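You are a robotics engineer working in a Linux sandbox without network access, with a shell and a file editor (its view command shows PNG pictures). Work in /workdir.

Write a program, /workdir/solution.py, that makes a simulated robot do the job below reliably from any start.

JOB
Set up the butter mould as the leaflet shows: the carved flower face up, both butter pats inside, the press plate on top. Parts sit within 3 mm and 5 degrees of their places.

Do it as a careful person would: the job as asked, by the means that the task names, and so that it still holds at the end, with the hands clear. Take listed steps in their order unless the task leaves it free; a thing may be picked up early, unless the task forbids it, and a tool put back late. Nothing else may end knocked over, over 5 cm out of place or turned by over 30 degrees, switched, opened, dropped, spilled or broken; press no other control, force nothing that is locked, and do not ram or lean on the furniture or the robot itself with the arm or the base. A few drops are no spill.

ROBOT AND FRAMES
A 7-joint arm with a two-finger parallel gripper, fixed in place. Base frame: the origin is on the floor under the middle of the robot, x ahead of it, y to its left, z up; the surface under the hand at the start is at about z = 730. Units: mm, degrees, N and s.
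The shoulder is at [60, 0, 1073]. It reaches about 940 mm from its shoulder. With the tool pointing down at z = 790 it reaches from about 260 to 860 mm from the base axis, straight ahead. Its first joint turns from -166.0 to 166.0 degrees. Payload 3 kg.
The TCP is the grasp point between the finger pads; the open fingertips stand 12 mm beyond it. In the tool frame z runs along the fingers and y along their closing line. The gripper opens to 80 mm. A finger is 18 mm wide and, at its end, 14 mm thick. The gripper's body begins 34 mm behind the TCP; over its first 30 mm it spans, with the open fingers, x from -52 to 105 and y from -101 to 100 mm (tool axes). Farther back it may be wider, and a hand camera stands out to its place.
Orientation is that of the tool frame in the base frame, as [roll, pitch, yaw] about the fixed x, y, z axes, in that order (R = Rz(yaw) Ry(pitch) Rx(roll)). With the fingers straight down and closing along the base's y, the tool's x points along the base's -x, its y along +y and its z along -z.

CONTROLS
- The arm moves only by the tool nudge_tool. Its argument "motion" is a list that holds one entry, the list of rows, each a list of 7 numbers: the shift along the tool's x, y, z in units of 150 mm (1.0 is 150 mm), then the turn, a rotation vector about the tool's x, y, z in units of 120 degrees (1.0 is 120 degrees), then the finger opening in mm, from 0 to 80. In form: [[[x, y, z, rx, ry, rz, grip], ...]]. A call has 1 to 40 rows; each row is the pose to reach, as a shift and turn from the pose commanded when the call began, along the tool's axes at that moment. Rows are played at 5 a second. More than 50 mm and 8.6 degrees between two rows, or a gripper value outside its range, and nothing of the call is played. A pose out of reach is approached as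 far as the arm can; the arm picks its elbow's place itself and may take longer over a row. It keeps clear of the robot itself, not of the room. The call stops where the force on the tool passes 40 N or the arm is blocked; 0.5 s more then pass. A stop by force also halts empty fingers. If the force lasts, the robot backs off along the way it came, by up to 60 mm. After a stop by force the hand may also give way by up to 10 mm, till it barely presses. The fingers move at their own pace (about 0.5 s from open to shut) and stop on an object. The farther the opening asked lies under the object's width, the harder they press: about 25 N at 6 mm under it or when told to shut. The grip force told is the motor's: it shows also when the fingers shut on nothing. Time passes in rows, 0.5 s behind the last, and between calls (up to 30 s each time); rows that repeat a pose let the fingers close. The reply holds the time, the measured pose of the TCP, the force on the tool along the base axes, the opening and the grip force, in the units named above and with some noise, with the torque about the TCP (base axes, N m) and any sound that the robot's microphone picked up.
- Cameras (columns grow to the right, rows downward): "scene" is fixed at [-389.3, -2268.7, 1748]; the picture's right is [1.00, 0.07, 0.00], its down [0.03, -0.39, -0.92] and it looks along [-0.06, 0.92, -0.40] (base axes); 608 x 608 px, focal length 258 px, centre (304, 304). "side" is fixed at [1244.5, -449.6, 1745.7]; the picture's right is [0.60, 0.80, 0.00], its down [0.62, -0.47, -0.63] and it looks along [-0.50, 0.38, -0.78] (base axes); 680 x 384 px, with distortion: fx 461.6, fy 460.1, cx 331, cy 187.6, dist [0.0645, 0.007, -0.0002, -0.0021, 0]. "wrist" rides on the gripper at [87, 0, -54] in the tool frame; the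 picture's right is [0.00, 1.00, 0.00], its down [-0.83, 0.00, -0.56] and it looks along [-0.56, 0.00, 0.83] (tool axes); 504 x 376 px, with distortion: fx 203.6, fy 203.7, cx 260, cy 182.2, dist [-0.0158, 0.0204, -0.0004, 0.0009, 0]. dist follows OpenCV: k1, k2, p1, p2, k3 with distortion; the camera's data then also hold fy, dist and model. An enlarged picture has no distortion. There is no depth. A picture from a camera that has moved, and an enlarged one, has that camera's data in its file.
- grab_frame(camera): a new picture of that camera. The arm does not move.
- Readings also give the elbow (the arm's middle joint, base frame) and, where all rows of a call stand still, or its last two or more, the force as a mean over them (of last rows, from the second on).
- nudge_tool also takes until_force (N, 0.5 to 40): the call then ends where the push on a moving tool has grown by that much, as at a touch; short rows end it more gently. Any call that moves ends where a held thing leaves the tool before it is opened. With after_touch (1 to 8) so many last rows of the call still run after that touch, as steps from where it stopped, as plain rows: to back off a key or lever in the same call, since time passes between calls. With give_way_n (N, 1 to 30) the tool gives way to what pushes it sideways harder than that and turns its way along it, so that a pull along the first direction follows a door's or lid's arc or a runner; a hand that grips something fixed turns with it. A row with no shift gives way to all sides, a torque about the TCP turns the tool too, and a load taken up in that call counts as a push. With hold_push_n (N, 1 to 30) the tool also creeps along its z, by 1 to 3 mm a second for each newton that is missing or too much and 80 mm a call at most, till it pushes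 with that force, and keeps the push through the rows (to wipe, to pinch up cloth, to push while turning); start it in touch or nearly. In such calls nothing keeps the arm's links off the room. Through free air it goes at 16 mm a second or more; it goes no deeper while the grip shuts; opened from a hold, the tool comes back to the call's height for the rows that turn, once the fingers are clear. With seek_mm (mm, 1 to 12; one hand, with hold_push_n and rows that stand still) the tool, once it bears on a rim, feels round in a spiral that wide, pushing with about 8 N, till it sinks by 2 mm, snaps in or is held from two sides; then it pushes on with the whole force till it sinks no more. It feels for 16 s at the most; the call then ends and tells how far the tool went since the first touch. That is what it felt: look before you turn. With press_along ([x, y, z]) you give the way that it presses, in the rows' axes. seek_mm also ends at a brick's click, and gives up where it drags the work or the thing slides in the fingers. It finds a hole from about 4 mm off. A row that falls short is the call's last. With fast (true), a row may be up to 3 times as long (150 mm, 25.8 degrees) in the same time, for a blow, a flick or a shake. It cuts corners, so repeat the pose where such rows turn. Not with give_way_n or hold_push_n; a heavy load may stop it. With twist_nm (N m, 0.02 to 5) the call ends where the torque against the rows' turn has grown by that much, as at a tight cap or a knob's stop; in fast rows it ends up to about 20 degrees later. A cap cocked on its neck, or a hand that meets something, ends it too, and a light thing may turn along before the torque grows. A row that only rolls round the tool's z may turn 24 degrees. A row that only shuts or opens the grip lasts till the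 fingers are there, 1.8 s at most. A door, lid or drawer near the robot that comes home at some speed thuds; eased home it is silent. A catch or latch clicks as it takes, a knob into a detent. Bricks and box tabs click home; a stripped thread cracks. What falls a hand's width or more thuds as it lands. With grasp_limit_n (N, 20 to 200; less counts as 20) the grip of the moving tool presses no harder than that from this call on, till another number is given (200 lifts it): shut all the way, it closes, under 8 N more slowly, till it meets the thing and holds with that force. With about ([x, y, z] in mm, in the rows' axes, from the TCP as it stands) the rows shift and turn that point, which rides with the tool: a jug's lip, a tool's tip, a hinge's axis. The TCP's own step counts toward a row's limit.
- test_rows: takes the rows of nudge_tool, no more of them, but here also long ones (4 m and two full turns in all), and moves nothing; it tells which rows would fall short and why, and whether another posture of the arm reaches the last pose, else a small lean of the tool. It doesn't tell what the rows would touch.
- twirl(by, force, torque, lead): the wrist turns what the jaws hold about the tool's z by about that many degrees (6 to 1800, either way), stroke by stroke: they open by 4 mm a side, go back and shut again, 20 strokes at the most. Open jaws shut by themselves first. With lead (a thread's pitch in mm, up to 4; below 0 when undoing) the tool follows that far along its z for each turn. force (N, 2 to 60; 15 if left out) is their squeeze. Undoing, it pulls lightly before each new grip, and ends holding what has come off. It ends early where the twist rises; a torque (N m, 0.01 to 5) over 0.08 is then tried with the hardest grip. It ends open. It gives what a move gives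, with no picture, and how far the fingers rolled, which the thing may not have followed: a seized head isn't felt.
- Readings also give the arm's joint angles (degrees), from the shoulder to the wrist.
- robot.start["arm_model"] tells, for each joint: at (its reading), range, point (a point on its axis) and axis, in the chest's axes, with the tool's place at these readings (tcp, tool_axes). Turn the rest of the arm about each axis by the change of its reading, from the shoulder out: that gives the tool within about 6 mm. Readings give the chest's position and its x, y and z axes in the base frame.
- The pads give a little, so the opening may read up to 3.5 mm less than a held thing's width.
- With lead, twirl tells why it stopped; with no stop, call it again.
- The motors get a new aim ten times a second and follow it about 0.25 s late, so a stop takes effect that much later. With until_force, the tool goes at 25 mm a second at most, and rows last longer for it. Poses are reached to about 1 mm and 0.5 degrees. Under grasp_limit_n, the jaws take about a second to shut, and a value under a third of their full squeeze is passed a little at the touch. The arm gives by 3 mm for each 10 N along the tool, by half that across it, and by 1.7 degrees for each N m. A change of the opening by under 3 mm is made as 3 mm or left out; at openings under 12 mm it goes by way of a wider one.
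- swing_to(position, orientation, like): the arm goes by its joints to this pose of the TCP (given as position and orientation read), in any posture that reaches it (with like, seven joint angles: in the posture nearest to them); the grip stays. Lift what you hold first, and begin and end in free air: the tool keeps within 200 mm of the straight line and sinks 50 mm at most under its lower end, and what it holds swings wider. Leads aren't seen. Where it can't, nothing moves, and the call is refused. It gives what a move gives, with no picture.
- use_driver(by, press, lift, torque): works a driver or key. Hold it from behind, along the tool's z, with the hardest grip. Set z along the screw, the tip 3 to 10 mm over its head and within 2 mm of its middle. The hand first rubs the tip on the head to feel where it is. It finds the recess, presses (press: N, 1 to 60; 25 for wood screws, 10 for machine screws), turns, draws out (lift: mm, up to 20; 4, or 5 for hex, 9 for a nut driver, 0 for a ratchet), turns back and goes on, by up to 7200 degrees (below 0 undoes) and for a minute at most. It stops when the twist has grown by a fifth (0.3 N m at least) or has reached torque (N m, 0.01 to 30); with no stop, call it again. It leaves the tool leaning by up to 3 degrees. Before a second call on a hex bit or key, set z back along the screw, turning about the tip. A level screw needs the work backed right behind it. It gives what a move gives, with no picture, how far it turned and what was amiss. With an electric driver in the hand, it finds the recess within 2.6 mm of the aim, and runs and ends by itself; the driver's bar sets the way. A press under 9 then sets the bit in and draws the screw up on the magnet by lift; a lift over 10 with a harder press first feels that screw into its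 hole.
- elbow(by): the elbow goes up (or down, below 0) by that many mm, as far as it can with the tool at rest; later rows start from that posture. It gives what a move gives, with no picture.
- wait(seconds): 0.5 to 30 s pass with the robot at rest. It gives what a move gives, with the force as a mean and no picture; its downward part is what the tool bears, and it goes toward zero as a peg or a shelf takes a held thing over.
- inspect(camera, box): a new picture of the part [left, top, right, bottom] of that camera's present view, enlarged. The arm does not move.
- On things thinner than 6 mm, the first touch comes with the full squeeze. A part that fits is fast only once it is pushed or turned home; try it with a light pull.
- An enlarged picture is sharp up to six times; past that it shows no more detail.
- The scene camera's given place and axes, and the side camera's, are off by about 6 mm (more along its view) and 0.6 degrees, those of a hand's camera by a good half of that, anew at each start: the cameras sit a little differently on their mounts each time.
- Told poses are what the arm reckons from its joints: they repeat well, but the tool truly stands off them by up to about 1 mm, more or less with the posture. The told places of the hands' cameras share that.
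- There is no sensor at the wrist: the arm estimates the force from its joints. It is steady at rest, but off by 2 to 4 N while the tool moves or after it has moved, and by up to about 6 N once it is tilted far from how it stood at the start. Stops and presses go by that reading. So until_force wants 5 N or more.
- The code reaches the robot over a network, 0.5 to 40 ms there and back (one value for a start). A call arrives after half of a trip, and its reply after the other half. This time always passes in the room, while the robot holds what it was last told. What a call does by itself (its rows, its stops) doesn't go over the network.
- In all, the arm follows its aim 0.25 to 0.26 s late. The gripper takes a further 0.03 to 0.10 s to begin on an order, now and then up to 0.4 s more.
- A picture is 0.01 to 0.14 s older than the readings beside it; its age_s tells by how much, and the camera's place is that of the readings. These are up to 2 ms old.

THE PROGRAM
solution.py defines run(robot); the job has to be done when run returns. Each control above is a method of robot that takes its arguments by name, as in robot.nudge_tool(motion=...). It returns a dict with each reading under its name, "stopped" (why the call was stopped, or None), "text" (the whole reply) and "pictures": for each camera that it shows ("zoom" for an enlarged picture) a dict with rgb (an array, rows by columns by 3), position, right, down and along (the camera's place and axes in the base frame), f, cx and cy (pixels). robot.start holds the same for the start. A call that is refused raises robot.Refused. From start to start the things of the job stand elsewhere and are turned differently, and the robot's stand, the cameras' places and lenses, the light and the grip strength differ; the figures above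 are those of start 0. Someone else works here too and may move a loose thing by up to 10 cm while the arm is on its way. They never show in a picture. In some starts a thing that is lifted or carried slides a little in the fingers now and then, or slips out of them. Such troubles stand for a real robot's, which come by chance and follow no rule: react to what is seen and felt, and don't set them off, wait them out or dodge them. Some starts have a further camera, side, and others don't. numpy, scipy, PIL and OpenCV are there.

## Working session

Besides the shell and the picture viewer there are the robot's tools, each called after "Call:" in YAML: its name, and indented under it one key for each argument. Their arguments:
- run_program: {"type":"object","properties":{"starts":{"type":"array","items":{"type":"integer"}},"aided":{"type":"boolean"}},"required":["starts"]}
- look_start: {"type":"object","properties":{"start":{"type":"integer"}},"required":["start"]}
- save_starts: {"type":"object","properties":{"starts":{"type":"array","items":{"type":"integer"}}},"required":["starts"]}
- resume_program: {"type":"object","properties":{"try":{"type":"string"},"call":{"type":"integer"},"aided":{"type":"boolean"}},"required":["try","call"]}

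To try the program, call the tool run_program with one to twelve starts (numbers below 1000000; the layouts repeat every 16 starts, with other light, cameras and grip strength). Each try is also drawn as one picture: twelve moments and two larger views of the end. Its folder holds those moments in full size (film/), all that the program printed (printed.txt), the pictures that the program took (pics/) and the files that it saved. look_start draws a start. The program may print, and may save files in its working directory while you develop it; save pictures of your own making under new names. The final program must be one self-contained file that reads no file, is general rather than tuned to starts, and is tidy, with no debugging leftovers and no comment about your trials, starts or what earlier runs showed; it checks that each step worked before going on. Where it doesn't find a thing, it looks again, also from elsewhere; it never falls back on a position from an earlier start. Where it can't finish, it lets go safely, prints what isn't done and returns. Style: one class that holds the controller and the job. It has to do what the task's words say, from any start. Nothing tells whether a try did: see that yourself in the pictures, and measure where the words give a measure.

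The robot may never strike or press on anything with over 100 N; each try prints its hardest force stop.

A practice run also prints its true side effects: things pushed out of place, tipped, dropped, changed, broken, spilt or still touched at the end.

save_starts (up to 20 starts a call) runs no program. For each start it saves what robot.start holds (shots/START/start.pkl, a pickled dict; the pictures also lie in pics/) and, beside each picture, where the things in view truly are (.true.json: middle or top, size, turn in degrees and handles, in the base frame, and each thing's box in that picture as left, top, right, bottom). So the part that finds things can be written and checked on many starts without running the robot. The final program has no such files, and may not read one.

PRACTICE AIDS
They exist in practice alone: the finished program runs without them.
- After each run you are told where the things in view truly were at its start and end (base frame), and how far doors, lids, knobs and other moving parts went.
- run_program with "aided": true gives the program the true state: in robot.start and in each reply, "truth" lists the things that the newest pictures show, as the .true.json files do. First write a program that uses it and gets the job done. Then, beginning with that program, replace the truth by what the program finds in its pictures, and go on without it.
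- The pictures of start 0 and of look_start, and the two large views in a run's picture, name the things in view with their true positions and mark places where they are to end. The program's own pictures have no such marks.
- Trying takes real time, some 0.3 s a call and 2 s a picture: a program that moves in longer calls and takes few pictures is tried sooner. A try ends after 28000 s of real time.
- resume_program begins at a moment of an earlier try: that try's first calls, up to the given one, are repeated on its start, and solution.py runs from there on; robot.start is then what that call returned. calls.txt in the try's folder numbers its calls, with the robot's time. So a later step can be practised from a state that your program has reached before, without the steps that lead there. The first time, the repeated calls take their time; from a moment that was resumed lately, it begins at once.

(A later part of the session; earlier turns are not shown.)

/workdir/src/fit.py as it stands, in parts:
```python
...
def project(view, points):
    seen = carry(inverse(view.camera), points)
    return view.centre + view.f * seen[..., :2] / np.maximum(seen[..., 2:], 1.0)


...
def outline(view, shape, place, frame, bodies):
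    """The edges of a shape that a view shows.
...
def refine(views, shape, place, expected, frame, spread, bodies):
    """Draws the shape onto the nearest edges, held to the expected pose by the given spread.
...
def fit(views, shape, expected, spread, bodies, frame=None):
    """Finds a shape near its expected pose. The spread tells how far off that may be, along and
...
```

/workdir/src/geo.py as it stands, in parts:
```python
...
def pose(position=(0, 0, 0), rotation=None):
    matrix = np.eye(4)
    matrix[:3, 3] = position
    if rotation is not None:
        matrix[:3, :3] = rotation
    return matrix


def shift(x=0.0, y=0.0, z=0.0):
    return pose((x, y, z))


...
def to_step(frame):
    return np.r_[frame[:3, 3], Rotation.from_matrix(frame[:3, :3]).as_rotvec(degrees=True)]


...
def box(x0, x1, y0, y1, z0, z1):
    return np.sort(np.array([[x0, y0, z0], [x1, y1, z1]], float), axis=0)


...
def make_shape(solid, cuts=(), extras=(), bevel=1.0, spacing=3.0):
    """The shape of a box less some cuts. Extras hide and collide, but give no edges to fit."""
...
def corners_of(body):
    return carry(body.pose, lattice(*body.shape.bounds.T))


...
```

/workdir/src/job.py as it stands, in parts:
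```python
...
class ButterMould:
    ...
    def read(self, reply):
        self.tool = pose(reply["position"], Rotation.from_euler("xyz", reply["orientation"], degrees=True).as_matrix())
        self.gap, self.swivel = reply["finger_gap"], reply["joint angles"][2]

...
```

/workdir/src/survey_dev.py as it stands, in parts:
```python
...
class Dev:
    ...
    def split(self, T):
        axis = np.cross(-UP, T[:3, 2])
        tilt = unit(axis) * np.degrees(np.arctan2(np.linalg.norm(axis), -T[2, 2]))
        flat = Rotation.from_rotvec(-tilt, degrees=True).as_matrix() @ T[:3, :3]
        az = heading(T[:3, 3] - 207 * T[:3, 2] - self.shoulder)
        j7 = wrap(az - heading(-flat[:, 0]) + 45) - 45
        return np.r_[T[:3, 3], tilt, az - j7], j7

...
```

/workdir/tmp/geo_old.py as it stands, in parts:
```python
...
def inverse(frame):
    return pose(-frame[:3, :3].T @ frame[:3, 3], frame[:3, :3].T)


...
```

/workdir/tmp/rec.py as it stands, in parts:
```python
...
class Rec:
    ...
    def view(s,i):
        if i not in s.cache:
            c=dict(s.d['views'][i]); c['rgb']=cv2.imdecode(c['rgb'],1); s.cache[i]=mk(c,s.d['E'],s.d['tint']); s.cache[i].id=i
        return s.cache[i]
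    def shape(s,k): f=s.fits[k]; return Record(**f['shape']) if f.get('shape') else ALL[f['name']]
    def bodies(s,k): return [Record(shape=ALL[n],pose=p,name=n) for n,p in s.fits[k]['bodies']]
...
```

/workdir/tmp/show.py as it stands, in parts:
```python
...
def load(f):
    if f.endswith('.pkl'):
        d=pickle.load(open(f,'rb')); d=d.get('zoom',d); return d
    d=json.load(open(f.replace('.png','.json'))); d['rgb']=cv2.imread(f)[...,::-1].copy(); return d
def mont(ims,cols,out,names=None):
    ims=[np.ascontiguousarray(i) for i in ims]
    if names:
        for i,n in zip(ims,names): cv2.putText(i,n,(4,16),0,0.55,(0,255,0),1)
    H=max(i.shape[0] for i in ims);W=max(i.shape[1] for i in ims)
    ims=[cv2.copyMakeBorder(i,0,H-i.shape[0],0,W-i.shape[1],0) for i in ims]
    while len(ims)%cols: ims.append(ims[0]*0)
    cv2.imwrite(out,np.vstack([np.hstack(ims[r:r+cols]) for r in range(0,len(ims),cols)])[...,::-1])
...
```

View /workdir/tmp/a.png

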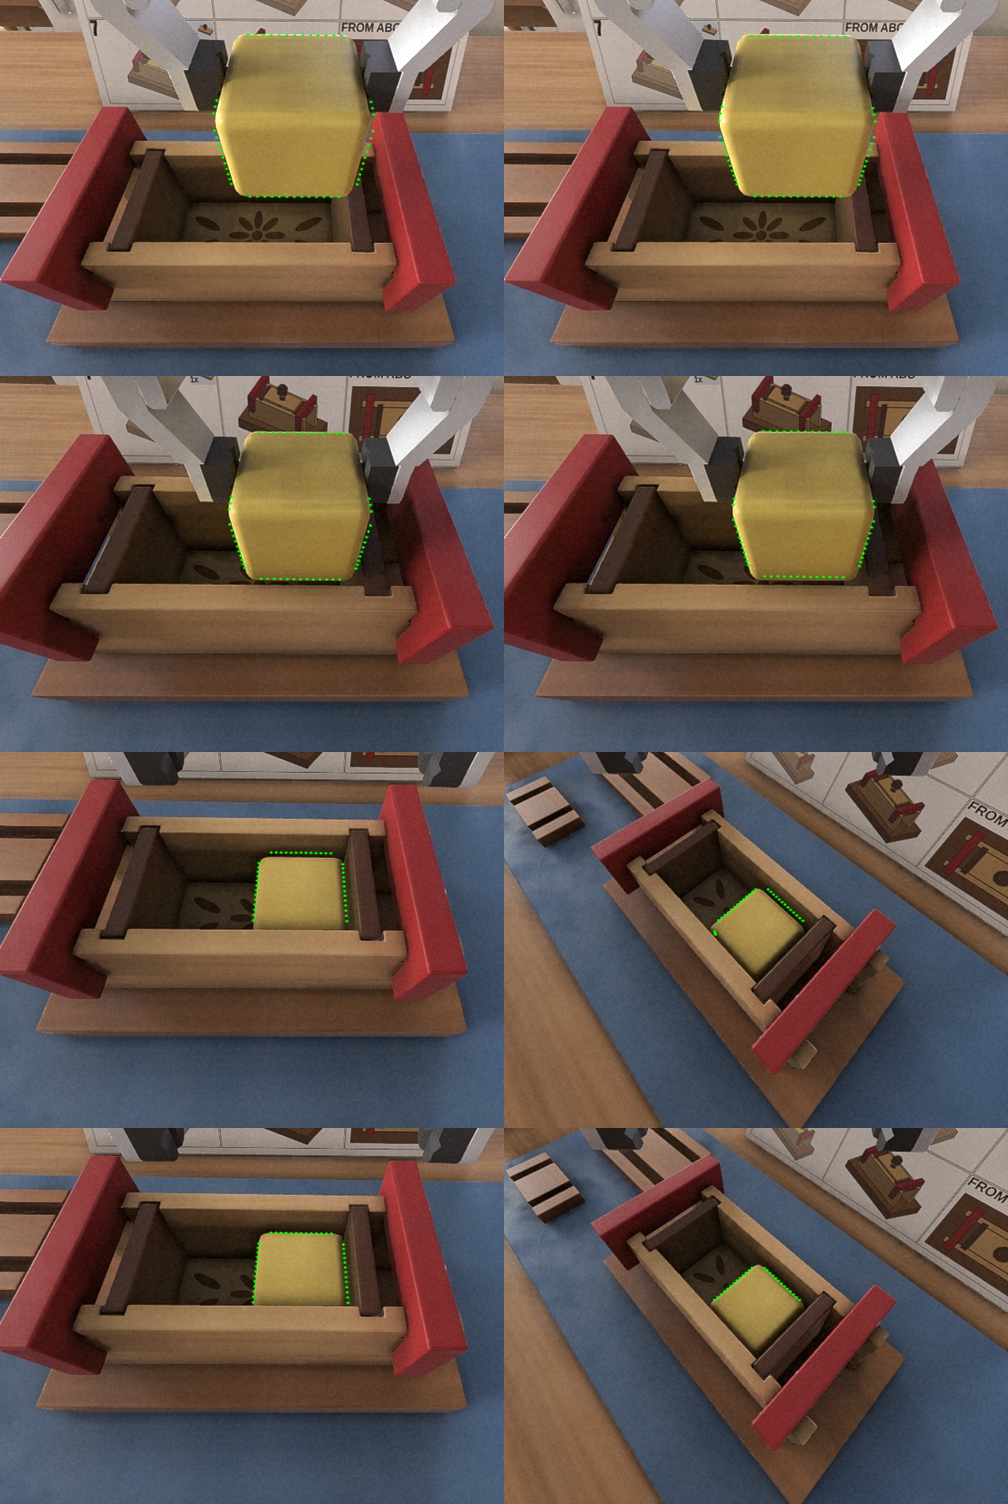

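```bash
cd /workdir && grep -B3 "^< pick" runs/015_start7/log.txt | grep -o "gap=[0-9.]* g=[0-9.]*\|^< pick" | tr '\n' ' ' | sed 's/< pick/\n/g'; sed -n 544,586p runs/015_start7/log.txt | grep play | cut -c1-200; cat tmp/t15.py
```

```text
gap=79.9 g=0.0 gap=53.6 g=24.1 gap=53.6 g=23.8 
 gap=35.6 g=0.1 gap=12.0 g=21.3 gap=12.0 g=21.9 
 gap=35.6 g=0.2 gap=12.0 g=21.3 gap=12.0 g=21.5 
 gap=33.5 g=0.1 gap=9.9 g=21.1 gap=9.9 g=21.1 
 gap=34.0 g=0.0 gap=9.9 g=19.1 gap=9.9 g=19.2 
 gap=39.9 g=0.0 gap=15.5 g=18.4 gap=15.5 g=18.8 
 gap=39.8 g=0.0 gap=15.5 g=19.1 gap=15.5 g=19.5 
 gap=72.9 g=0.2 gap=46.3 g=14.5 gap=46.3 g=14.4 
 gap=72.9 g=0.1 gap=46.3 g=15.2 gap=46.3 g=14.6 
 gap=54.0 g=0.0 gap=31.4 g=22.4 gap=31.4 g=22.6 
 gap=54.0 g=0.0 gap=32.1 g=24.1 gap=32.1 g=23.9 
 gap=54.0 g=0.1 gap=32.1 g=23.8 gap=32.1 g=23.8 
 gap=54.0 g=0.1 gap=32.1 g=24.0 gap=32.1 g=24.0 
     play 4 [298.86 -33.23  95.01] err [-0.32 -0.01  0.4 ] gap=72.9 g=0.0 F=[0.3, 1.9, 0.6] str=490 J=[-9, 26, -7, 121, 6, 33, -25] 
    play 11 u [298.47 -33.52  38.91] err [-0.14  0.1  -0.1 ] gap=72.9 g=0.2 F=[0.8, 0.9, 0.2] str=497 J=[-10, 33, -6, 120, 7, 27, -26] 
    play 4 [298.48 -33.51  39.01] err [-0.1   0.07 -0.17] gap=46.3 g=14.5 F=[1.0, 1.0, -0.1] str=497 J=[-10, 33, -6, 120, 7, 27, -26] 
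    play 5 [298.5  -33.53  56.91] err [ 0.02  0.16 -0.02] gap=46.3 g=14.4 F=[0.3, 0.8, -2.3] str=494 J=[-10, 31, -6, 120, 6, 29, -26] 
    play 16 [ 26.51  -0.71 170.81] err [0.8  0.11 0.35] gap=46.3 g=15.0 F=[-0.3, 1.9, -0.4] str=513 J=[11, 20, 0, 116, 0, 43, 12] 
    play 3 u [ 27.27   0.02 154.68] err [ 0.23 -0.58  0.48] gap=46.3 g=14.8 F=[0.0, 1.9, -1.1] str=524 J=[11, 23, 0, 114, 0, 46, 11] 
    play 3 u [ 26.79   0.62 142.  ] err [ 0.32 -0.45  0.17] gap=46.3 g=14.6 F=[-0.5, 2.6, 0.4] str=524 J=[11, 25, 0, 114, 0, 44, 12] 
    play 3 u [ 27.06   0.36 133.74] err [-0.23 -0.27  0.28] gap=46.3 g=14.6 F=[0.1, 1.3, 1.2] str=526 J=[11, 26, 0, 113, 0, 44, 11] 
    play 5 u [ 26.66  -1.82 109.79] err [ 0.43  0.43 -0.09] gap=46.3 g=14.4 F=[1.0, 2.0, -0.8] str=519 J=[12, 28, 0, 115, 0, 39, 12] 
    play 4 [ 26.66  -1.82 109.79] err [ 0.3   0.3  -0.06] gap=61.3 g=0.1 F=[1.0, 2.0, 0.2] str=519 J=[12, 28, 0, 115, 0, 39, 12] 
    play 4 [ 26.89  -1.39 130.08] err [-0.1   0.11  0.09] gap=61.3 g=0.0 F=[0.3, 2.8, 0.6] str=519 J=[12, 26, 0, 115, 0, 42, 12] 
    play 3 [ 26.88  -0.9  175.28] err [-0.26  0.38 -0.15] gap=79.9 g=0.0 F=[0.4, 1.5, 0.3] str=521 J=[11, 21, 0, 114, 0, 47, 12] 
exec(open('/workdir/tmp/rec.py').read().split("if __name__")[0])
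b=Rec('013_start7')
ks=[k for k,f in enumerate(b.fits) if f['name']=='pat' and f['support']>.85 and len(f['views'])>3]
seen=[]
for k in ks[::-1]:
    if all(apart(b.fits[k]['pose'],b.fits[j]['pose'])[0]>30 for j in seen): seen.append(k)
for bev in (3.5,5,6.5,8):
  for sh in (0,1):
    S=make_shape(box(-24.5+sh/2,24.5-sh/2,-25+sh/2,25-sh/2,sh/2,42-sh/2),bevel=bev); out=[]
    for k in seen+[160,162,167]:
        f=b.fits[k]; V=[b.view(i) for i in f['views']]
        r=fit(V,S,f['pose'],(3,3,3,1,1,2),b.bodies(k)); r=refine(V,S,r.pose,f['pose'],f['pose'],np.array((5,5,5,1,1,2.)),b.bodies(k))
        res=[]
        for l in outlines(V,S,r.pose,r.pose,b.bodies(k)):
            st,pk=edge_strength(l,6); at=(pk*np.sqrt(st)*np.exp(-.5*(np.arange(-6,7)/3)**2)).argmax(1)-6; res+=list(at/l.scale)
        out.append(f"{to_step(inverse(b.d['sole'])@r.pose)[:3]} m={np.mean(res):.2f} r={np.mean(np.abs(res)):.2f}")
    print(bev,sh,*out)
```

```bash
cd /workdir && python3 - <<'E'
import json
for t in json.load(open('shots/7/pics/000_wrist.true.json')) if 0 else []: pass
d=json.load(open('shots/7/pics/000_side.true.json'))
for t in (d['things'] if isinstance(d,dict) and 'things' in d else d):
    if isinstance(t,dict) and ('pat' in t.get('name','') or 'press' in t.get('name','')): print(t)
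E
cat > tmp/t17.py <<'E'
exec(open('/workdir/tmp/rec.py').read().split("if __name__")[0])
b=Rec('015_start7')
ims=[]
for i,k in ((66,203),(67,207),(79,238),(121,400),(93,289),(94,291)):
    v=b.view(i); f=b.fits[k]; S=b.shape(k); p=project(v,corners_of(Record(shape=S,pose=f['pose'])))
    c=(p.min(0)+p.max(0))/2; h=np.ptp(p,axis=0).max()/2+15
    ims.append(cv2.warpAffine(v.rgb,np.array([[250/h,0,250-c[0]*250/h],[0,250/h,250-c[1]*250/h]]),(500,500),flags=cv2.INTER_CUBIC)[::-1,::-1])
mont(ims,3,'/workdir/tmp/a.png')
E
python3 tmp/t17.py
```

```text
{'name': 'butter pat', 'centre': [483.0, -38.0, 751.0], 'size': [49.0, 50.0, 42.0], 'yaw': -139.0, 'tilt': 0, 'foot_top_z': [730.0, 772.0], 'box': [460, 205, 469, 212]}
{'name': 'butter pat', 'centre': [615.0, -158.0, 761.0], 'size': [49.0, 50.0, 42.0], 'yaw': -84.0, 'tilt': 0, 'foot_top_z': [740.0, 782.0], 'box': [485, 209, 495, 213]}
{'name': 'knobbed press plate', 'centre': [736.0, -222.0, 767.0], 'size': [106.0, 54.0, 54.0], 'yaw': 171.0, 'tilt': 0, 'foot_top_z': [740.0, 794.0], 'box': [501, 211, 521, 219]}
```

View /workdir/tmp/a.png

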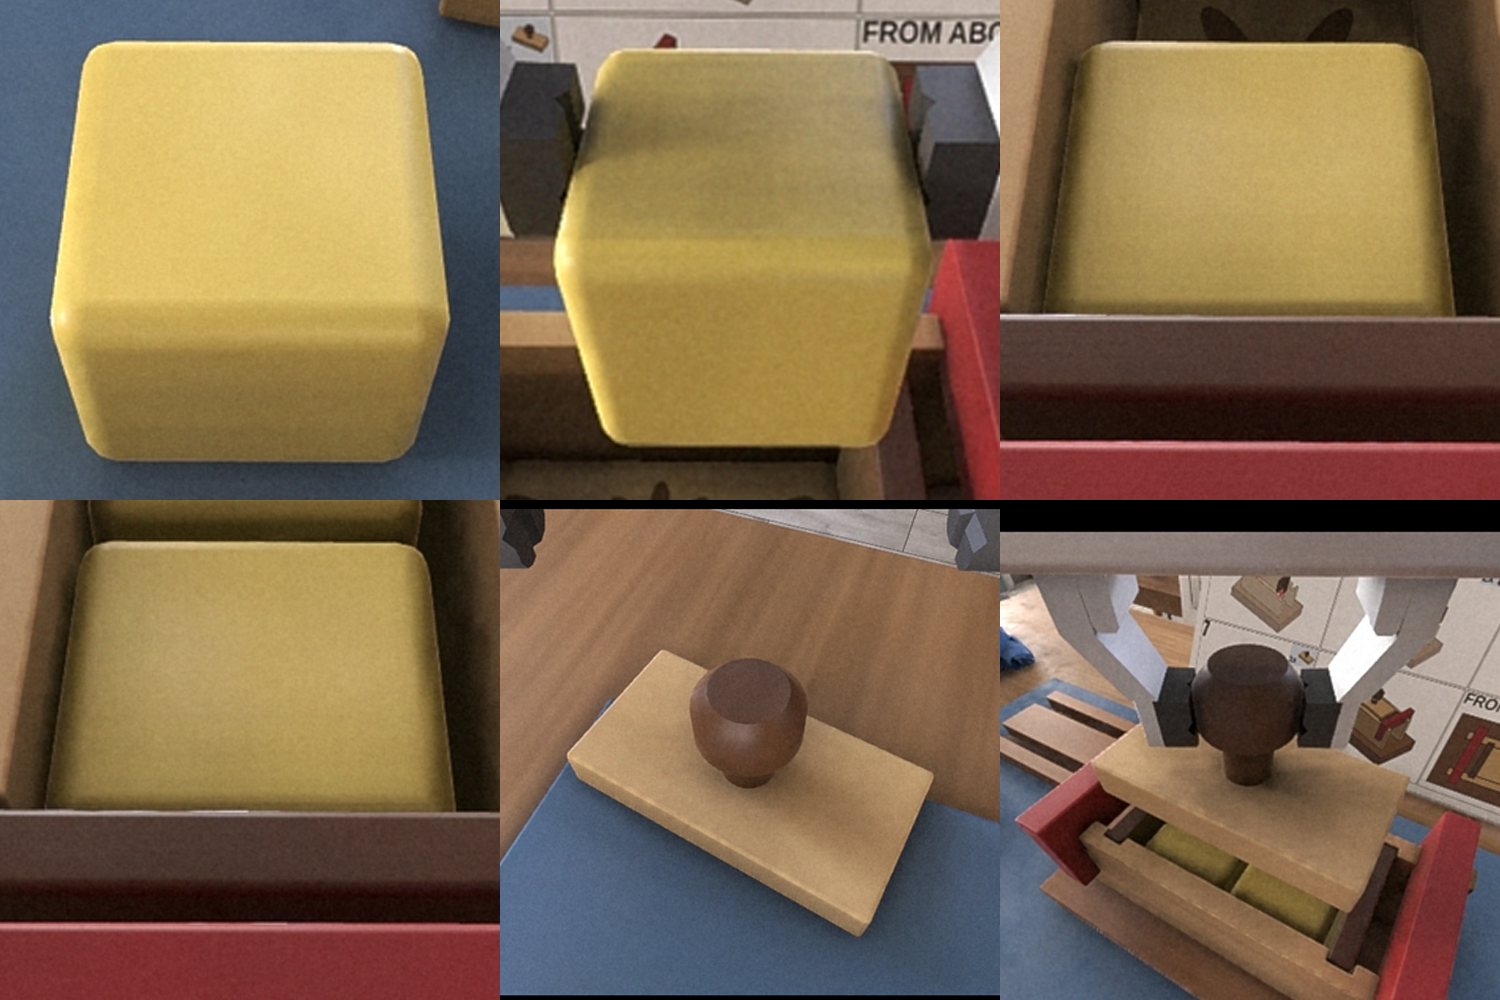

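```bash
cd /workdir && cat > tmp/t18.py <<'E'
exec(open('/workdir/tmp/rec.py').read().split("if __name__")[0])
b=Rec('015_start7'); M=b.d['sole']
def err(V,S,P,bodies):
    r=refine(V,S,P,P,P,np.array((3,3,3,1,1,2.)),bodies); r=refine(V,S,r.pose,P,P,np.array((3,3,3,1,1,2.)),bodies); return r
for th in (14,15,16,17,18,20):
    S=make_shape(box(-53,53,-27,27,0,th),extras=[box(-8,8,-8,8,14,28),box(-16,16,-16,16,28,54)]); out=[]
    for k,vs in ((54,[13,14,15,16,93]),(289,[93]),(291,[94]),(388,[114])):
        P=b.fits[k]['pose']@shift(z=14-th)
        r=err([b.view(i) for i in vs],S,P,b.bodies(k)); out.append(f"{to_step(inverse(M)@r.pose)[:3]} s={r.support:.2f} e={r.error:.2f}")
    print(th,*out)
for bev in (3,4,5,6):
  for sh in (0,.5,1):
    S=make_shape(box(-24.5+sh/2,24.5-sh/2,-25+sh/2,25-sh/2,sh/2,42-sh/2),bevel=bev); out=[]
    for k,vs in ((203,[13,14,15,16,66]),(248,[12,13,14,15,83]),(203,[66]),(207,[67]),(252,[84])):
        P=b.fits[k]['expected']
        r=err([b.view(i) for i in vs],S,P,b.bodies(k)); out.append(f"{to_step(inverse(M)@r.pose)[:3]} e={r.error:.2f}")
    print(bev,sh,*out)
E
python3 tmp/t18.py
```

```text
14 [363.36  85.9    3.52] s=0.95 e=0.30 [362.66  85.92   4.64] s=0.98 e=0.05 [  0.07  -3.27 131.54] s=0.93 e=0.15 [300.79 -59.98   3.68] s=0.98 e=0.07
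15 [363.43  85.88   2.58] s=0.96 e=0.29 [362.93  85.94   3.37] s=0.98 e=0.08 [  0.02  -2.68 130.27] s=0.94 e=0.14 [300.97 -59.72   2.38] s=0.98 e=0.08
16 [363.46  85.88   1.58] s=0.97 e=0.30 [362.93  85.93   2.41] s=0.98 e=0.10 [ -0.04  -2.15 129.08] s=0.94 e=0.20 [300.91 -59.82   1.52] s=0.98 e=0.09
17 [363.48  85.9    0.57] s=0.97 e=0.30 [362.78  85.94   1.55] s=0.98 e=0.06 [ -0.06  -1.85 128.05] s=0.94 e=0.27 [300.91 -59.83   0.55] s=0.98 e=0.08
18 [363.51  85.91  -0.43] s=0.97 e=0.30 [362.78  85.94   0.55] s=0.98 e=0.06 [ -0.02  -2.08 127.16] s=0.81 e=0.35 [300.92 -59.82  -0.45] s=0.98 e=0.08
20 [363.55  85.94  -2.42] s=0.97 e=0.30 [362.79  85.95  -1.45] s=0.98 e=0.06 [  0.07  -2.74 125.35] s=0.78 e=0.24 [300.96 -59.79  -2.45] s=0.98 e=0.08
3 0 [299.52 -34.91  -0.05] e=0.23 [ 179.32 -167.72  -10.45] e=0.32 [299.26 -34.16  -0.95] e=0.11 [ 27.01   0.3  128.92] e=0.27 [-26.68   0.58 129.09] e=0.30
3 0.5 [299.43 -35.25   0.82] e=0.22 [ 179.41 -167.26   -9.77] e=0.25 [299.35 -35.02   0.43] e=0.11 [ 26.88  -0.45 129.64] e=0.28 [-26.9    0.13 129.6 ] e=0.32
3 1 [299.57 -35.53   1.68] e=0.26 [ 179.45 -167.     -9.21] e=0.21 [299.41 -35.55   1.65] e=0.13 [ 26.76  -1.17 130.35] e=0.30 [-27.02  -0.48 130.21] e=0.29
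4 0 [299.45 -35.12   0.74] e=0.19 [ 179.32 -167.32   -9.75] e=0.25 [299.32 -34.73   0.2 ] e=0.05 [ 27.16  -0.91 129.91] e=0.23 [-26.79  -0.16 129.79] e=0.33
4 0.5 [299.57 -35.43   1.58] e=0.19 [ 179.35 -167.03   -9.17] e=0.17 [299.39 -35.4    1.49] e=0.06 [ 27.02  -1.6  130.6 ] e=0.28 [-27.11  -0.25 130.12] e=0.31
4 1 [299.55 -36.06   2.44] e=0.32 [ 179.32 -166.68   -8.65] e=0.32 [299.5  -36.31   2.9 ] e=0.06 [ 26.88  -2.23 131.27] e=0.31 [-27.28  -0.77 130.75] e=0.30
5 0 [299.55 -35.32   1.5 ] e=0.15 [ 179.25 -167.06   -9.16] e=0.15 [299.38 -35.23   1.3 ] e=0.02 [ 27.22  -1.97 130.83] e=0.23 [-26.65  -1.31 130.75] e=0.31
5 0.5 [299.58 -35.9    2.34] e=0.26 [ 179.23 -166.75   -8.61] e=0.26 [299.48 -36.14   2.71] e=0.01 [ 26.73  -1.76 131.01] e=0.32 [-26.77  -1.9  131.34] e=0.34
5 1 [299.63 -36.35   3.27] e=0.38 [ 179.14 -166.11   -7.92] e=0.40 [299.58 -37.05   4.12] e=0.02 [ 26.56  -2.03 131.54] e=0.30 [-27.38  -1.29 131.41] e=0.31
6 0 [299.6  -35.76   2.25] e=0.21 [ 179.17 -166.83   -8.61] e=0.22 [299.46 -35.98   2.54] e=0.05 [ 27.26  -2.94 131.72] e=0.29 [-26.95  -1.52 131.16] e=0.37
6 0.5 [299.67 -36.16   3.14] e=0.35 [ 179.09 -166.2    -7.96] e=0.39 [299.56 -36.89   3.95] e=0.06 [ 26.51  -1.66 131.42] e=0.33 [-27.42  -1.   131.33] e=0.31
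6 1 [299.77 -36.54   4.08] e=0.46 [ 179.13 -165.87   -7.28] e=0.44 [299.66 -37.79   5.36] e=0.07 [ 26.48  -2.4  132.17] e=0.30 [-27.38  -1.95 132.15] e=0.32
```

```bash
cd /workdir && cat > tmp/t18.py <<'E'
exec(open('/workdir/tmp/rec.py').read().split("if __name__")[0])
b=Rec('015_start7'); M=b.d['sole']
ims=[]
for th in (14,16):
  S=make_shape(box(-53,53,-27,27,0,th),extras=[box(-8,8,-8,8,14,28),box(-16,16,-16,16,28,54)],spacing=6)
  for i,k in ((94,291),(114,388),(93,289)):
    v=b.view(i); P=b.fits[k]['pose']@shift(z=14-th)
    p=project(v,corners_of(Record(shape=S,pose=P)))
    c=(p.min(0)+p.max(0))/2; h=np.ptp(p,axis=0).max()/2+5; z=330/h
    im=cv2.warpAffine(v.rgb,np.array([[z,0,330-c[0]*z],[0,z,330-c[1]*z]]),(660,660),flags=cv2.INTER_CUBIC)
    for a in outline(v,S,P,P,[]).pixels: cv2.circle(im,tuple(int(x) for x in np.rint((a-c)*z+330)),1,(0,255,0),-1)
    ims.append(im[::-1,::-1])
mont(ims,3,'/workdir/tmp/a.png')
E
python3 tmp/t18.py
```

```text
(no output)
```

View /workdir/tmp/a.png

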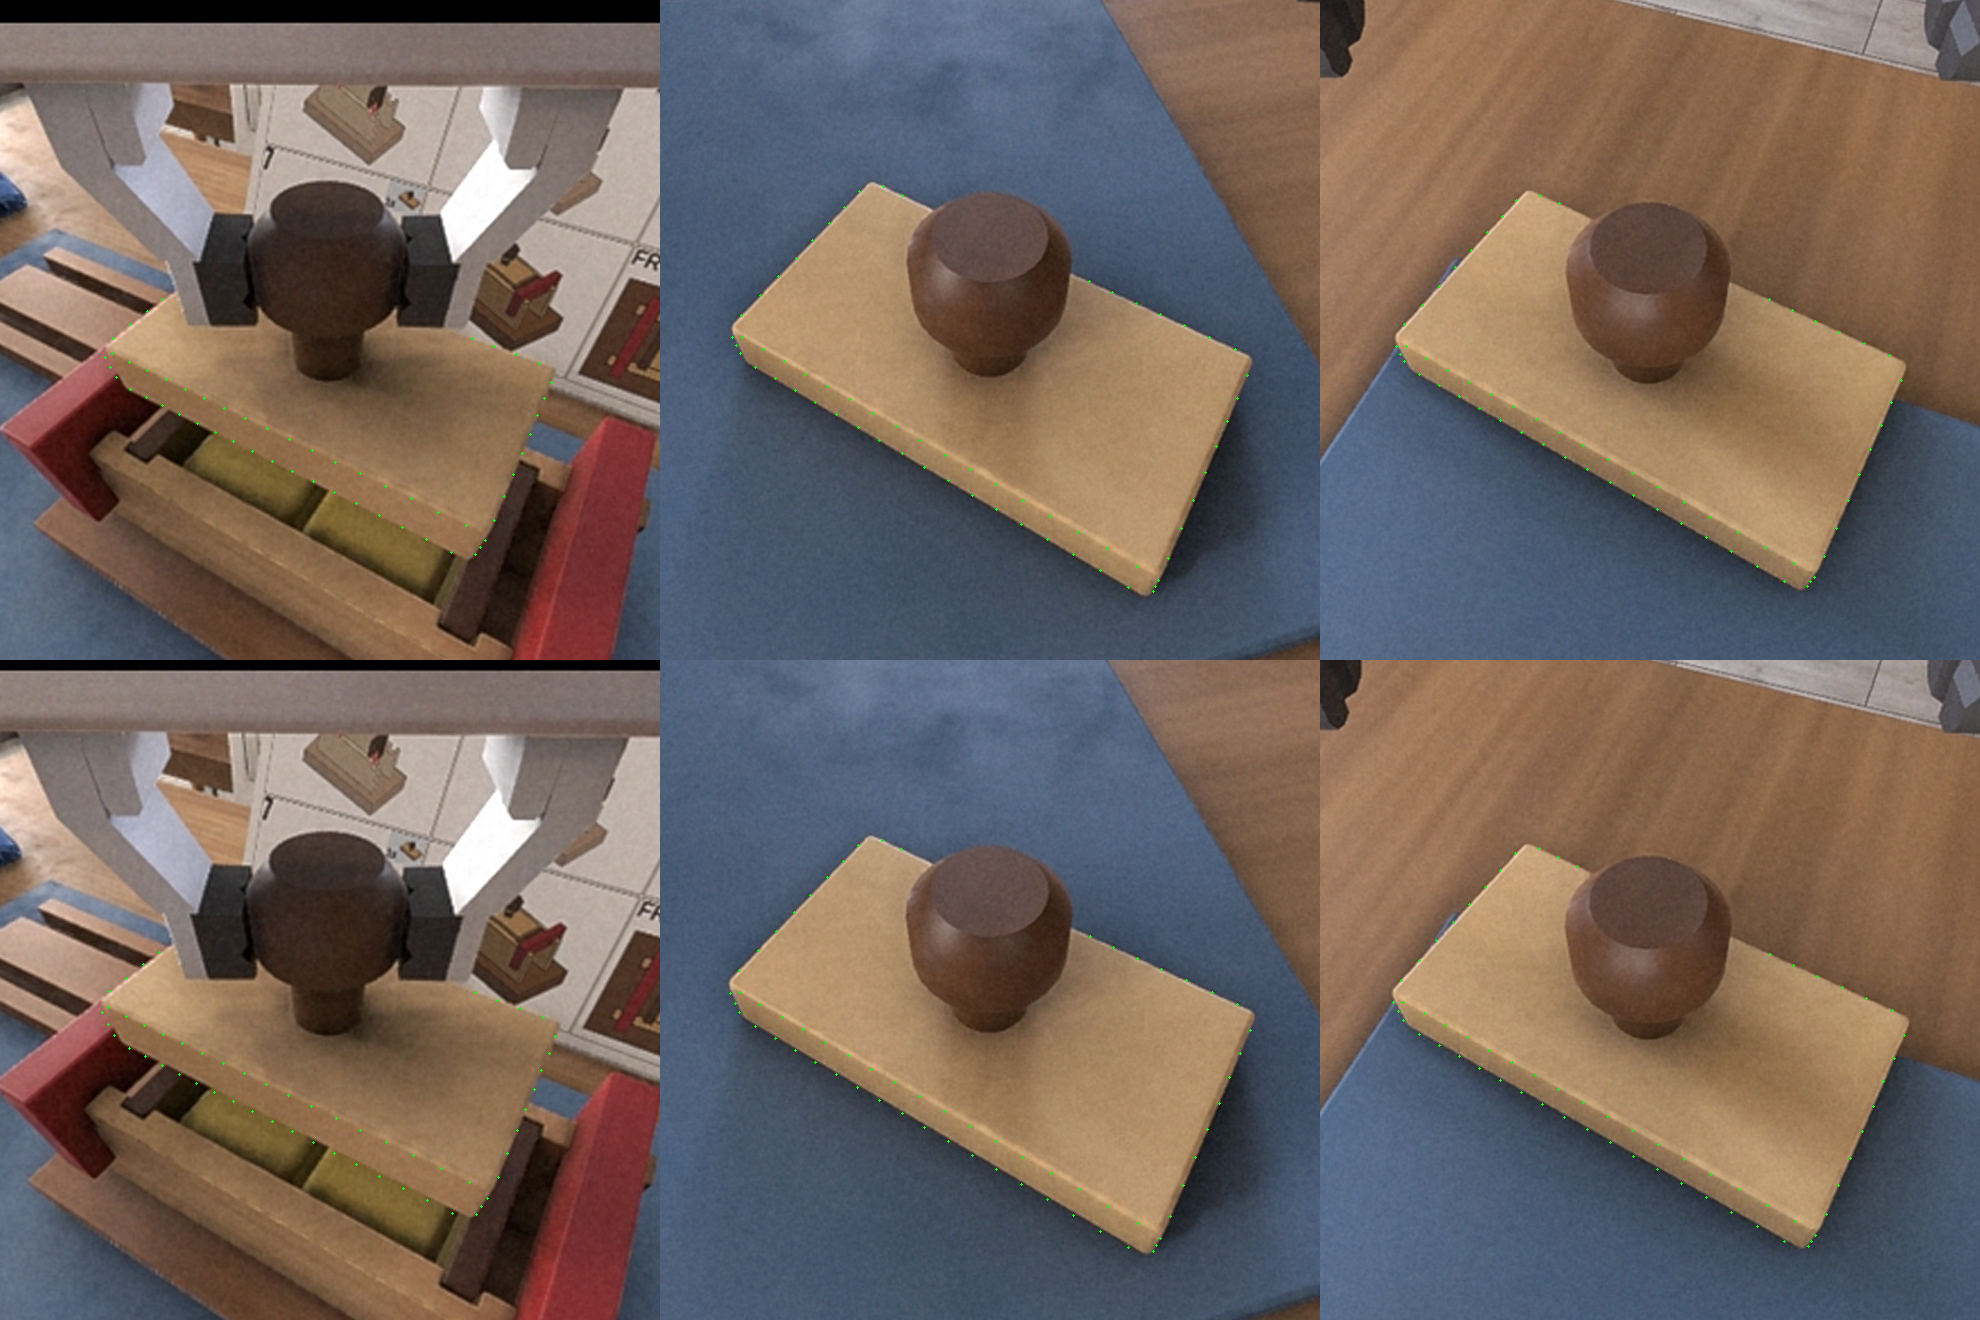

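```bash
cd /workdir && cat > tmp/t18.py <<'E'
exec(open('/workdir/tmp/rec.py').read().split("if __name__")[0])
b=Rec('015_start7'); M=b.d['sole']
for w in (46,47,48,49):
    S=make_shape(box(-w/2,w/2,-25,25,0,42),bevel=5)
    for k0,vs in ((207,[67,68,69]),(252,[84,85,86,88,89])):
        out=[]
        G=inverse(b.view(vs[0]).hand.pose)@b.fits[k0]['expected']
        for i in vs:
            v=b.view(i); P=v.hand.pose@G
            r=fit([v],S,P,(2,2,2,.5,1.2,.5),[],v.hand.pose)
            out.append(f"{to_step(inverse(v.hand.pose)@r.pose@inverse(G))[[0,1,2,4]]} s={r.support:.2f} e={r.error:.2f}")
        print(w,*out[:3])
E
python3 tmp/t18.py
```

```text
46 [ 0.04  0.14 -0.25  1.25] s=0.98 e=0.27 [ 0.68  0.46 -0.85  0.57] s=0.99 e=0.17 [ 1.23  0.56 -0.83  0.55] s=1.00 e=0.15
46 [-0.22  0.7  -0.    1.14] s=0.99 e=0.28 [-0.07  0.82 -0.41  0.81] s=0.99 e=0.26 [ 0.08  0.43 -0.84  0.69] s=0.99 e=0.21
47 [-0.33  0.24  0.28  0.57] s=0.99 e=0.09 [ 0.22  0.47 -0.14 -0.24] s=1.00 e=0.14 [ 0.72  0.57 -0.1  -0.17] s=1.00 e=0.13
47 [-0.77  0.72  0.63  0.52] s=0.99 e=0.13 [-0.63  0.85  0.39  0.09] s=0.99 e=0.17 [-0.45  0.48 -0.1   0.03] s=0.99 e=0.15
48 [-0.64  0.18  0.88 -0.34] s=0.99 e=0.13 [-0.49  0.45  0.61 -0.77] s=1.00 e=0.30 [-0.06  0.57  0.66 -0.76] s=1.00 e=0.31
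48 [-1.17  0.72  1.25 -0.27] s=0.98 e=0.14 [-0.99  0.77  0.91 -0.49] s=0.95 e=0.27 [-1.    0.5   0.64 -0.71] s=0.99 e=0.28
49 [-0.37 -0.62  0.45  0.26] s=0.87 e=0.16 [ 0.52 -0.88 -0.65  0.39] s=0.89 e=0.25 [ 1.05 -0.73 -0.56  0.28] s=0.91 e=0.17
49 [-0.75 -0.22  0.71  0.38] s=0.84 e=0.16 [-0.73  0.02  0.6  -0.15] s=0.89 e=0.22 [-0.25 -0.7  -0.43  0.34] s=0.92 e=0.20
```

```bash
cd /workdir && cat > tmp/t18.py <<'E'
exec(open('/workdir/tmp/rec.py').read().split("if __name__")[0])
b=Rec('015_start7'); M=b.d['sole']
for w in (46,47,48,49,50):
    S=make_shape(box(-w/2,w/2,-25,25,0,42),bevel=5); out=[]
    for k,vs in ((228,[71]),(228,[71,72]),(288,[91]),(288,[91,92]),(394,[115,116,117]),(395,[115,116,117]),(203,[66]),(248,[83])):
        P=b.fits[k]['pose']; V=[b.view(i) for i in vs]
        r=fit(V,S,P,(2,2,.3,.2,.2,.5),b.bodies(k))
        out.append(f"s={r.support:.2f} e={r.error:.2f} |")
    print(w,*out)
E
python3 tmp/t18.py
```

```text
46 s=1.00 e=0.06 | s=0.95 e=0.09 | s=0.99 e=0.20 | s=0.89 e=0.21 | s=0.83 e=0.36 | s=0.77 e=0.25 | s=0.82 e=0.15 | s=0.92 e=0.07 |
47 s=1.00 e=0.30 | s=0.97 e=0.22 | s=0.97 e=0.17 | s=0.90 e=0.20 | s=0.72 e=0.41 | s=0.78 e=0.33 | s=0.87 e=0.08 | s=0.90 e=0.22 |
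48 s=0.66 e=0.34 | s=0.78 e=0.25 | s=0.81 e=0.48 | s=0.87 e=0.35 | s=0.87 e=0.36 | s=1.00 e=0.24 | s=1.00 e=0.31 | s=0.99 e=0.33 |
49 s=0.78 e=0.09 | s=0.85 e=0.09 | s=0.81 e=0.10 | s=0.89 e=0.08 | s=1.00 e=0.16 | s=1.00 e=0.12 | s=1.00 e=0.02 | s=0.99 e=0.02 |
50 s=0.83 e=0.20 | s=0.87 e=0.11 | s=0.79 e=0.21 | s=0.89 e=0.24 | s=1.00 e=0.19 | s=1.00 e=0.22 | s=1.00 e=0.29 | s=0.99 e=0.27 |
```

```bash
cd /workdir && sed -n 244,258p runs/015_start7/calls.txt | cut -c1-200; cat > solution.py <<'E'
import numpy as np
def run(robot):
    def go(z,g,n=5):
        r=robot.nudge_tool(motion=[[[0,0,z/150,0,0,0,g]]*n]); return r
    r=robot.start
    print(r['position'],r['finger_gap'])
    for ask in (49,48,47,46,45,44,43):
        r=go(0,ask); a=(r['finger_gap'],r['grasp_force'])
        r=robot.wait(seconds=2); b=(r['finger_gap'],r['grasp_force'])
        f0=r['contact_force']
        r=go(-10,ask); r=robot.wait(seconds=3)
        print(ask,a,b,'lifted',r['finger_gap'],r['grasp_force'],f0,r['contact_force'],[ (t['centre'],t['size']) for t in robot.grab_frame(camera='wrist').get('truth',[]) if 'pat' in t['name']])
        go(10,ask); go(0,60)
E
```

```text
244 460.5 s nudge_tool
245 460.5 s inspect
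246 465.9 s nudge_tool
247 468.9 s nudge_tool
248 468.9 s inspect
249 471.4 s nudge_tool
250 474.3 s nudge_tool
251 476.2 s nudge_tool
252 477.9 s nudge_tool
253 482.3 s nudge_tool
254 482.3 s inspect
255 483.9 s nudge_tool
256 483.9 s inspect
257 485.4 s nudge_tool
258 485.4 s inspect
```

Call:
resume_program:
  try: "015_start7"
  call: 250
  aided: true

```text
start 7: the program ran to its end; ended at 562 s after 49 calls; force stops 0; side effects: none; picture: runs/016_start7/film.png
truly, at the start (base frame, mm): carved flower plate middle [755.0, -39.0, 747.0], turned -180.0 degrees; grooved side board middle [687.0, 395.0, 780.0], turned -90.0 degrees; dark end board middle [585.0, 458.0, 775.0], turned -90.0 degrees; red clamp middle [510.0, -123.0, 761.0], turned -120.0 degrees; butter pat middle [483.0, -38.0, 751.0], turned -139.0 degrees; grooved side board middle [743.0, 395.0, 780.0], turned -90.0 degrees; dark end board middle [585.0, 402.0, 775.0], turned -90.0 degrees; red clamp middle [578.0, -244.0, 761.0], turned -139.0 degrees; butter pat middle [615.0, -158.0, 761.0], turned -84.0 degrees; knobbed press plate middle [736.0, -222.0, 767.0], turned 171.0 degrees; butter mould sole middle [650.0, 140.0, 758.0], turned -90.0 degrees; blue work board middle [660.0, 140.0, 743.0], turned -90.0 degrees
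truly, at the end (base frame, mm): carved flower plate middle [650.0, 141.0, 777.0], turned -90.0 degrees; grooved side board middle [684.0, 140.0, 798.0], turned 90.0 degrees; dark end board middle [649.0, 82.0, 803.0], turned -90.0 degrees; red clamp middle [650.0, 224.0, 826.0], turned -90.0 degrees; butter pat middle [483.0, -38.0, 751.0], turned -139.0 degrees; grooved side board middle [615.0, 140.0, 798.0], turned -90.0 degrees; dark end board middle [649.0, 200.0, 803.0], turned -90.0 degrees; red clamp middle [649.0, 57.0, 826.0], turned -90.0 degrees; butter pat middle [615.0, -158.0, 761.0], turned -84.0 degrees; knobbed press plate middle [736.0, -222.0, 767.0], turned 171.0 degrees; breakfast tray middle [485.0, -150.0, 580.0], turned -90.0 degrees; butter mould sole middle [650.0, 140.0, 758.0], turned -90.0 degrees; folded t-shirt middle [795.0, 17.0, 580.0], turned -91.0 degrees; blue work board middle [660.0, 140.0, 743.0], turned -90.0 degrees; red feeder middle [595.0, -275.0, 466.0], turned -90.0 degrees; inner cover middle [410.0, -178.0, 447.0], turned -90.0 degrees
[615.4, -157.6, 780.4] 72.9
49 (49.0, 0.2) (49.0, 0.6) lifted 49.0 0.0 [1.0, 0.7, 0.3] [0.5, 2.0, -0.7] [([483.0, -38.0, 751.0], [49.0, 50.0, 42.0]), ([615.0, -157.0, 761.0], [49.0, 50.0, 42.0])]
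48 (48.9, 2.4) (48.9, 2.3) lifted 49.0 2.3 [0.1, 1.4, 0.7] [0.3, 2.5, -0.5] [([483.0, -38.0, 751.0], [49.0, 50.0, 42.0]), ([615.0, -157.0, 771.0], [49.0, 50.0, 42.0])]
47 (48.2, 3.6) (48.2, 3.0) lifted 48.2 3.3 [0.9, 0.6, 0.9] [0.2, 0.8, -0.9] [([483.0, -38.0, 751.0], [49.0, 50.0, 42.0]), ([614.0, -157.0, 771.0], [49.0, 50.0, 42.0])]
46 (47.9, 4.0) (47.9, 3.4) lifted 47.9 4.1 [-0.4, 1.0, 1.1] [1.2, 1.5, -0.4] [([483.0, -38.0, 751.0], [49.0, 50.0, 42.0]), ([615.0, -158.0, 771.0], [49.0, 50.0, 42.0])]
45 (47.5, 6.7) (47.5, 7.0) lifted 47.5 6.8 [-0.4, 2.0, 1.2] [0.2, 2.1, -1.6] [([483.0, -38.0, 751.0], [49.0, 50.0, 42.0]), ([615.0, -158.0, 771.0], [49.0, 50.0, 42.0])]
44 (46.8, 10.6) (46.8, 10.3) lifted 46.8 10.6 [0.0, 1.5, 1.6] [0.3, 1.4, -0.4] [([483.0, -38.0, 751.0], [49.0, 50.0, 42.0]), ([614.0, -157.0, 771.0], [49.0, 50.0, 42.0])]
43 (46.8, 11.5) (46.8, 11.4) lifted 46.8 11.7 [0.0, 1.0, 0.8] [0.4, 2.0, -1.3] [([483.0, -38.0, 751.0], [49.0, 50.0, 42.0]), ([615.0, -157.0, 771.0], [49.0, 50.0, 42.0])]
```

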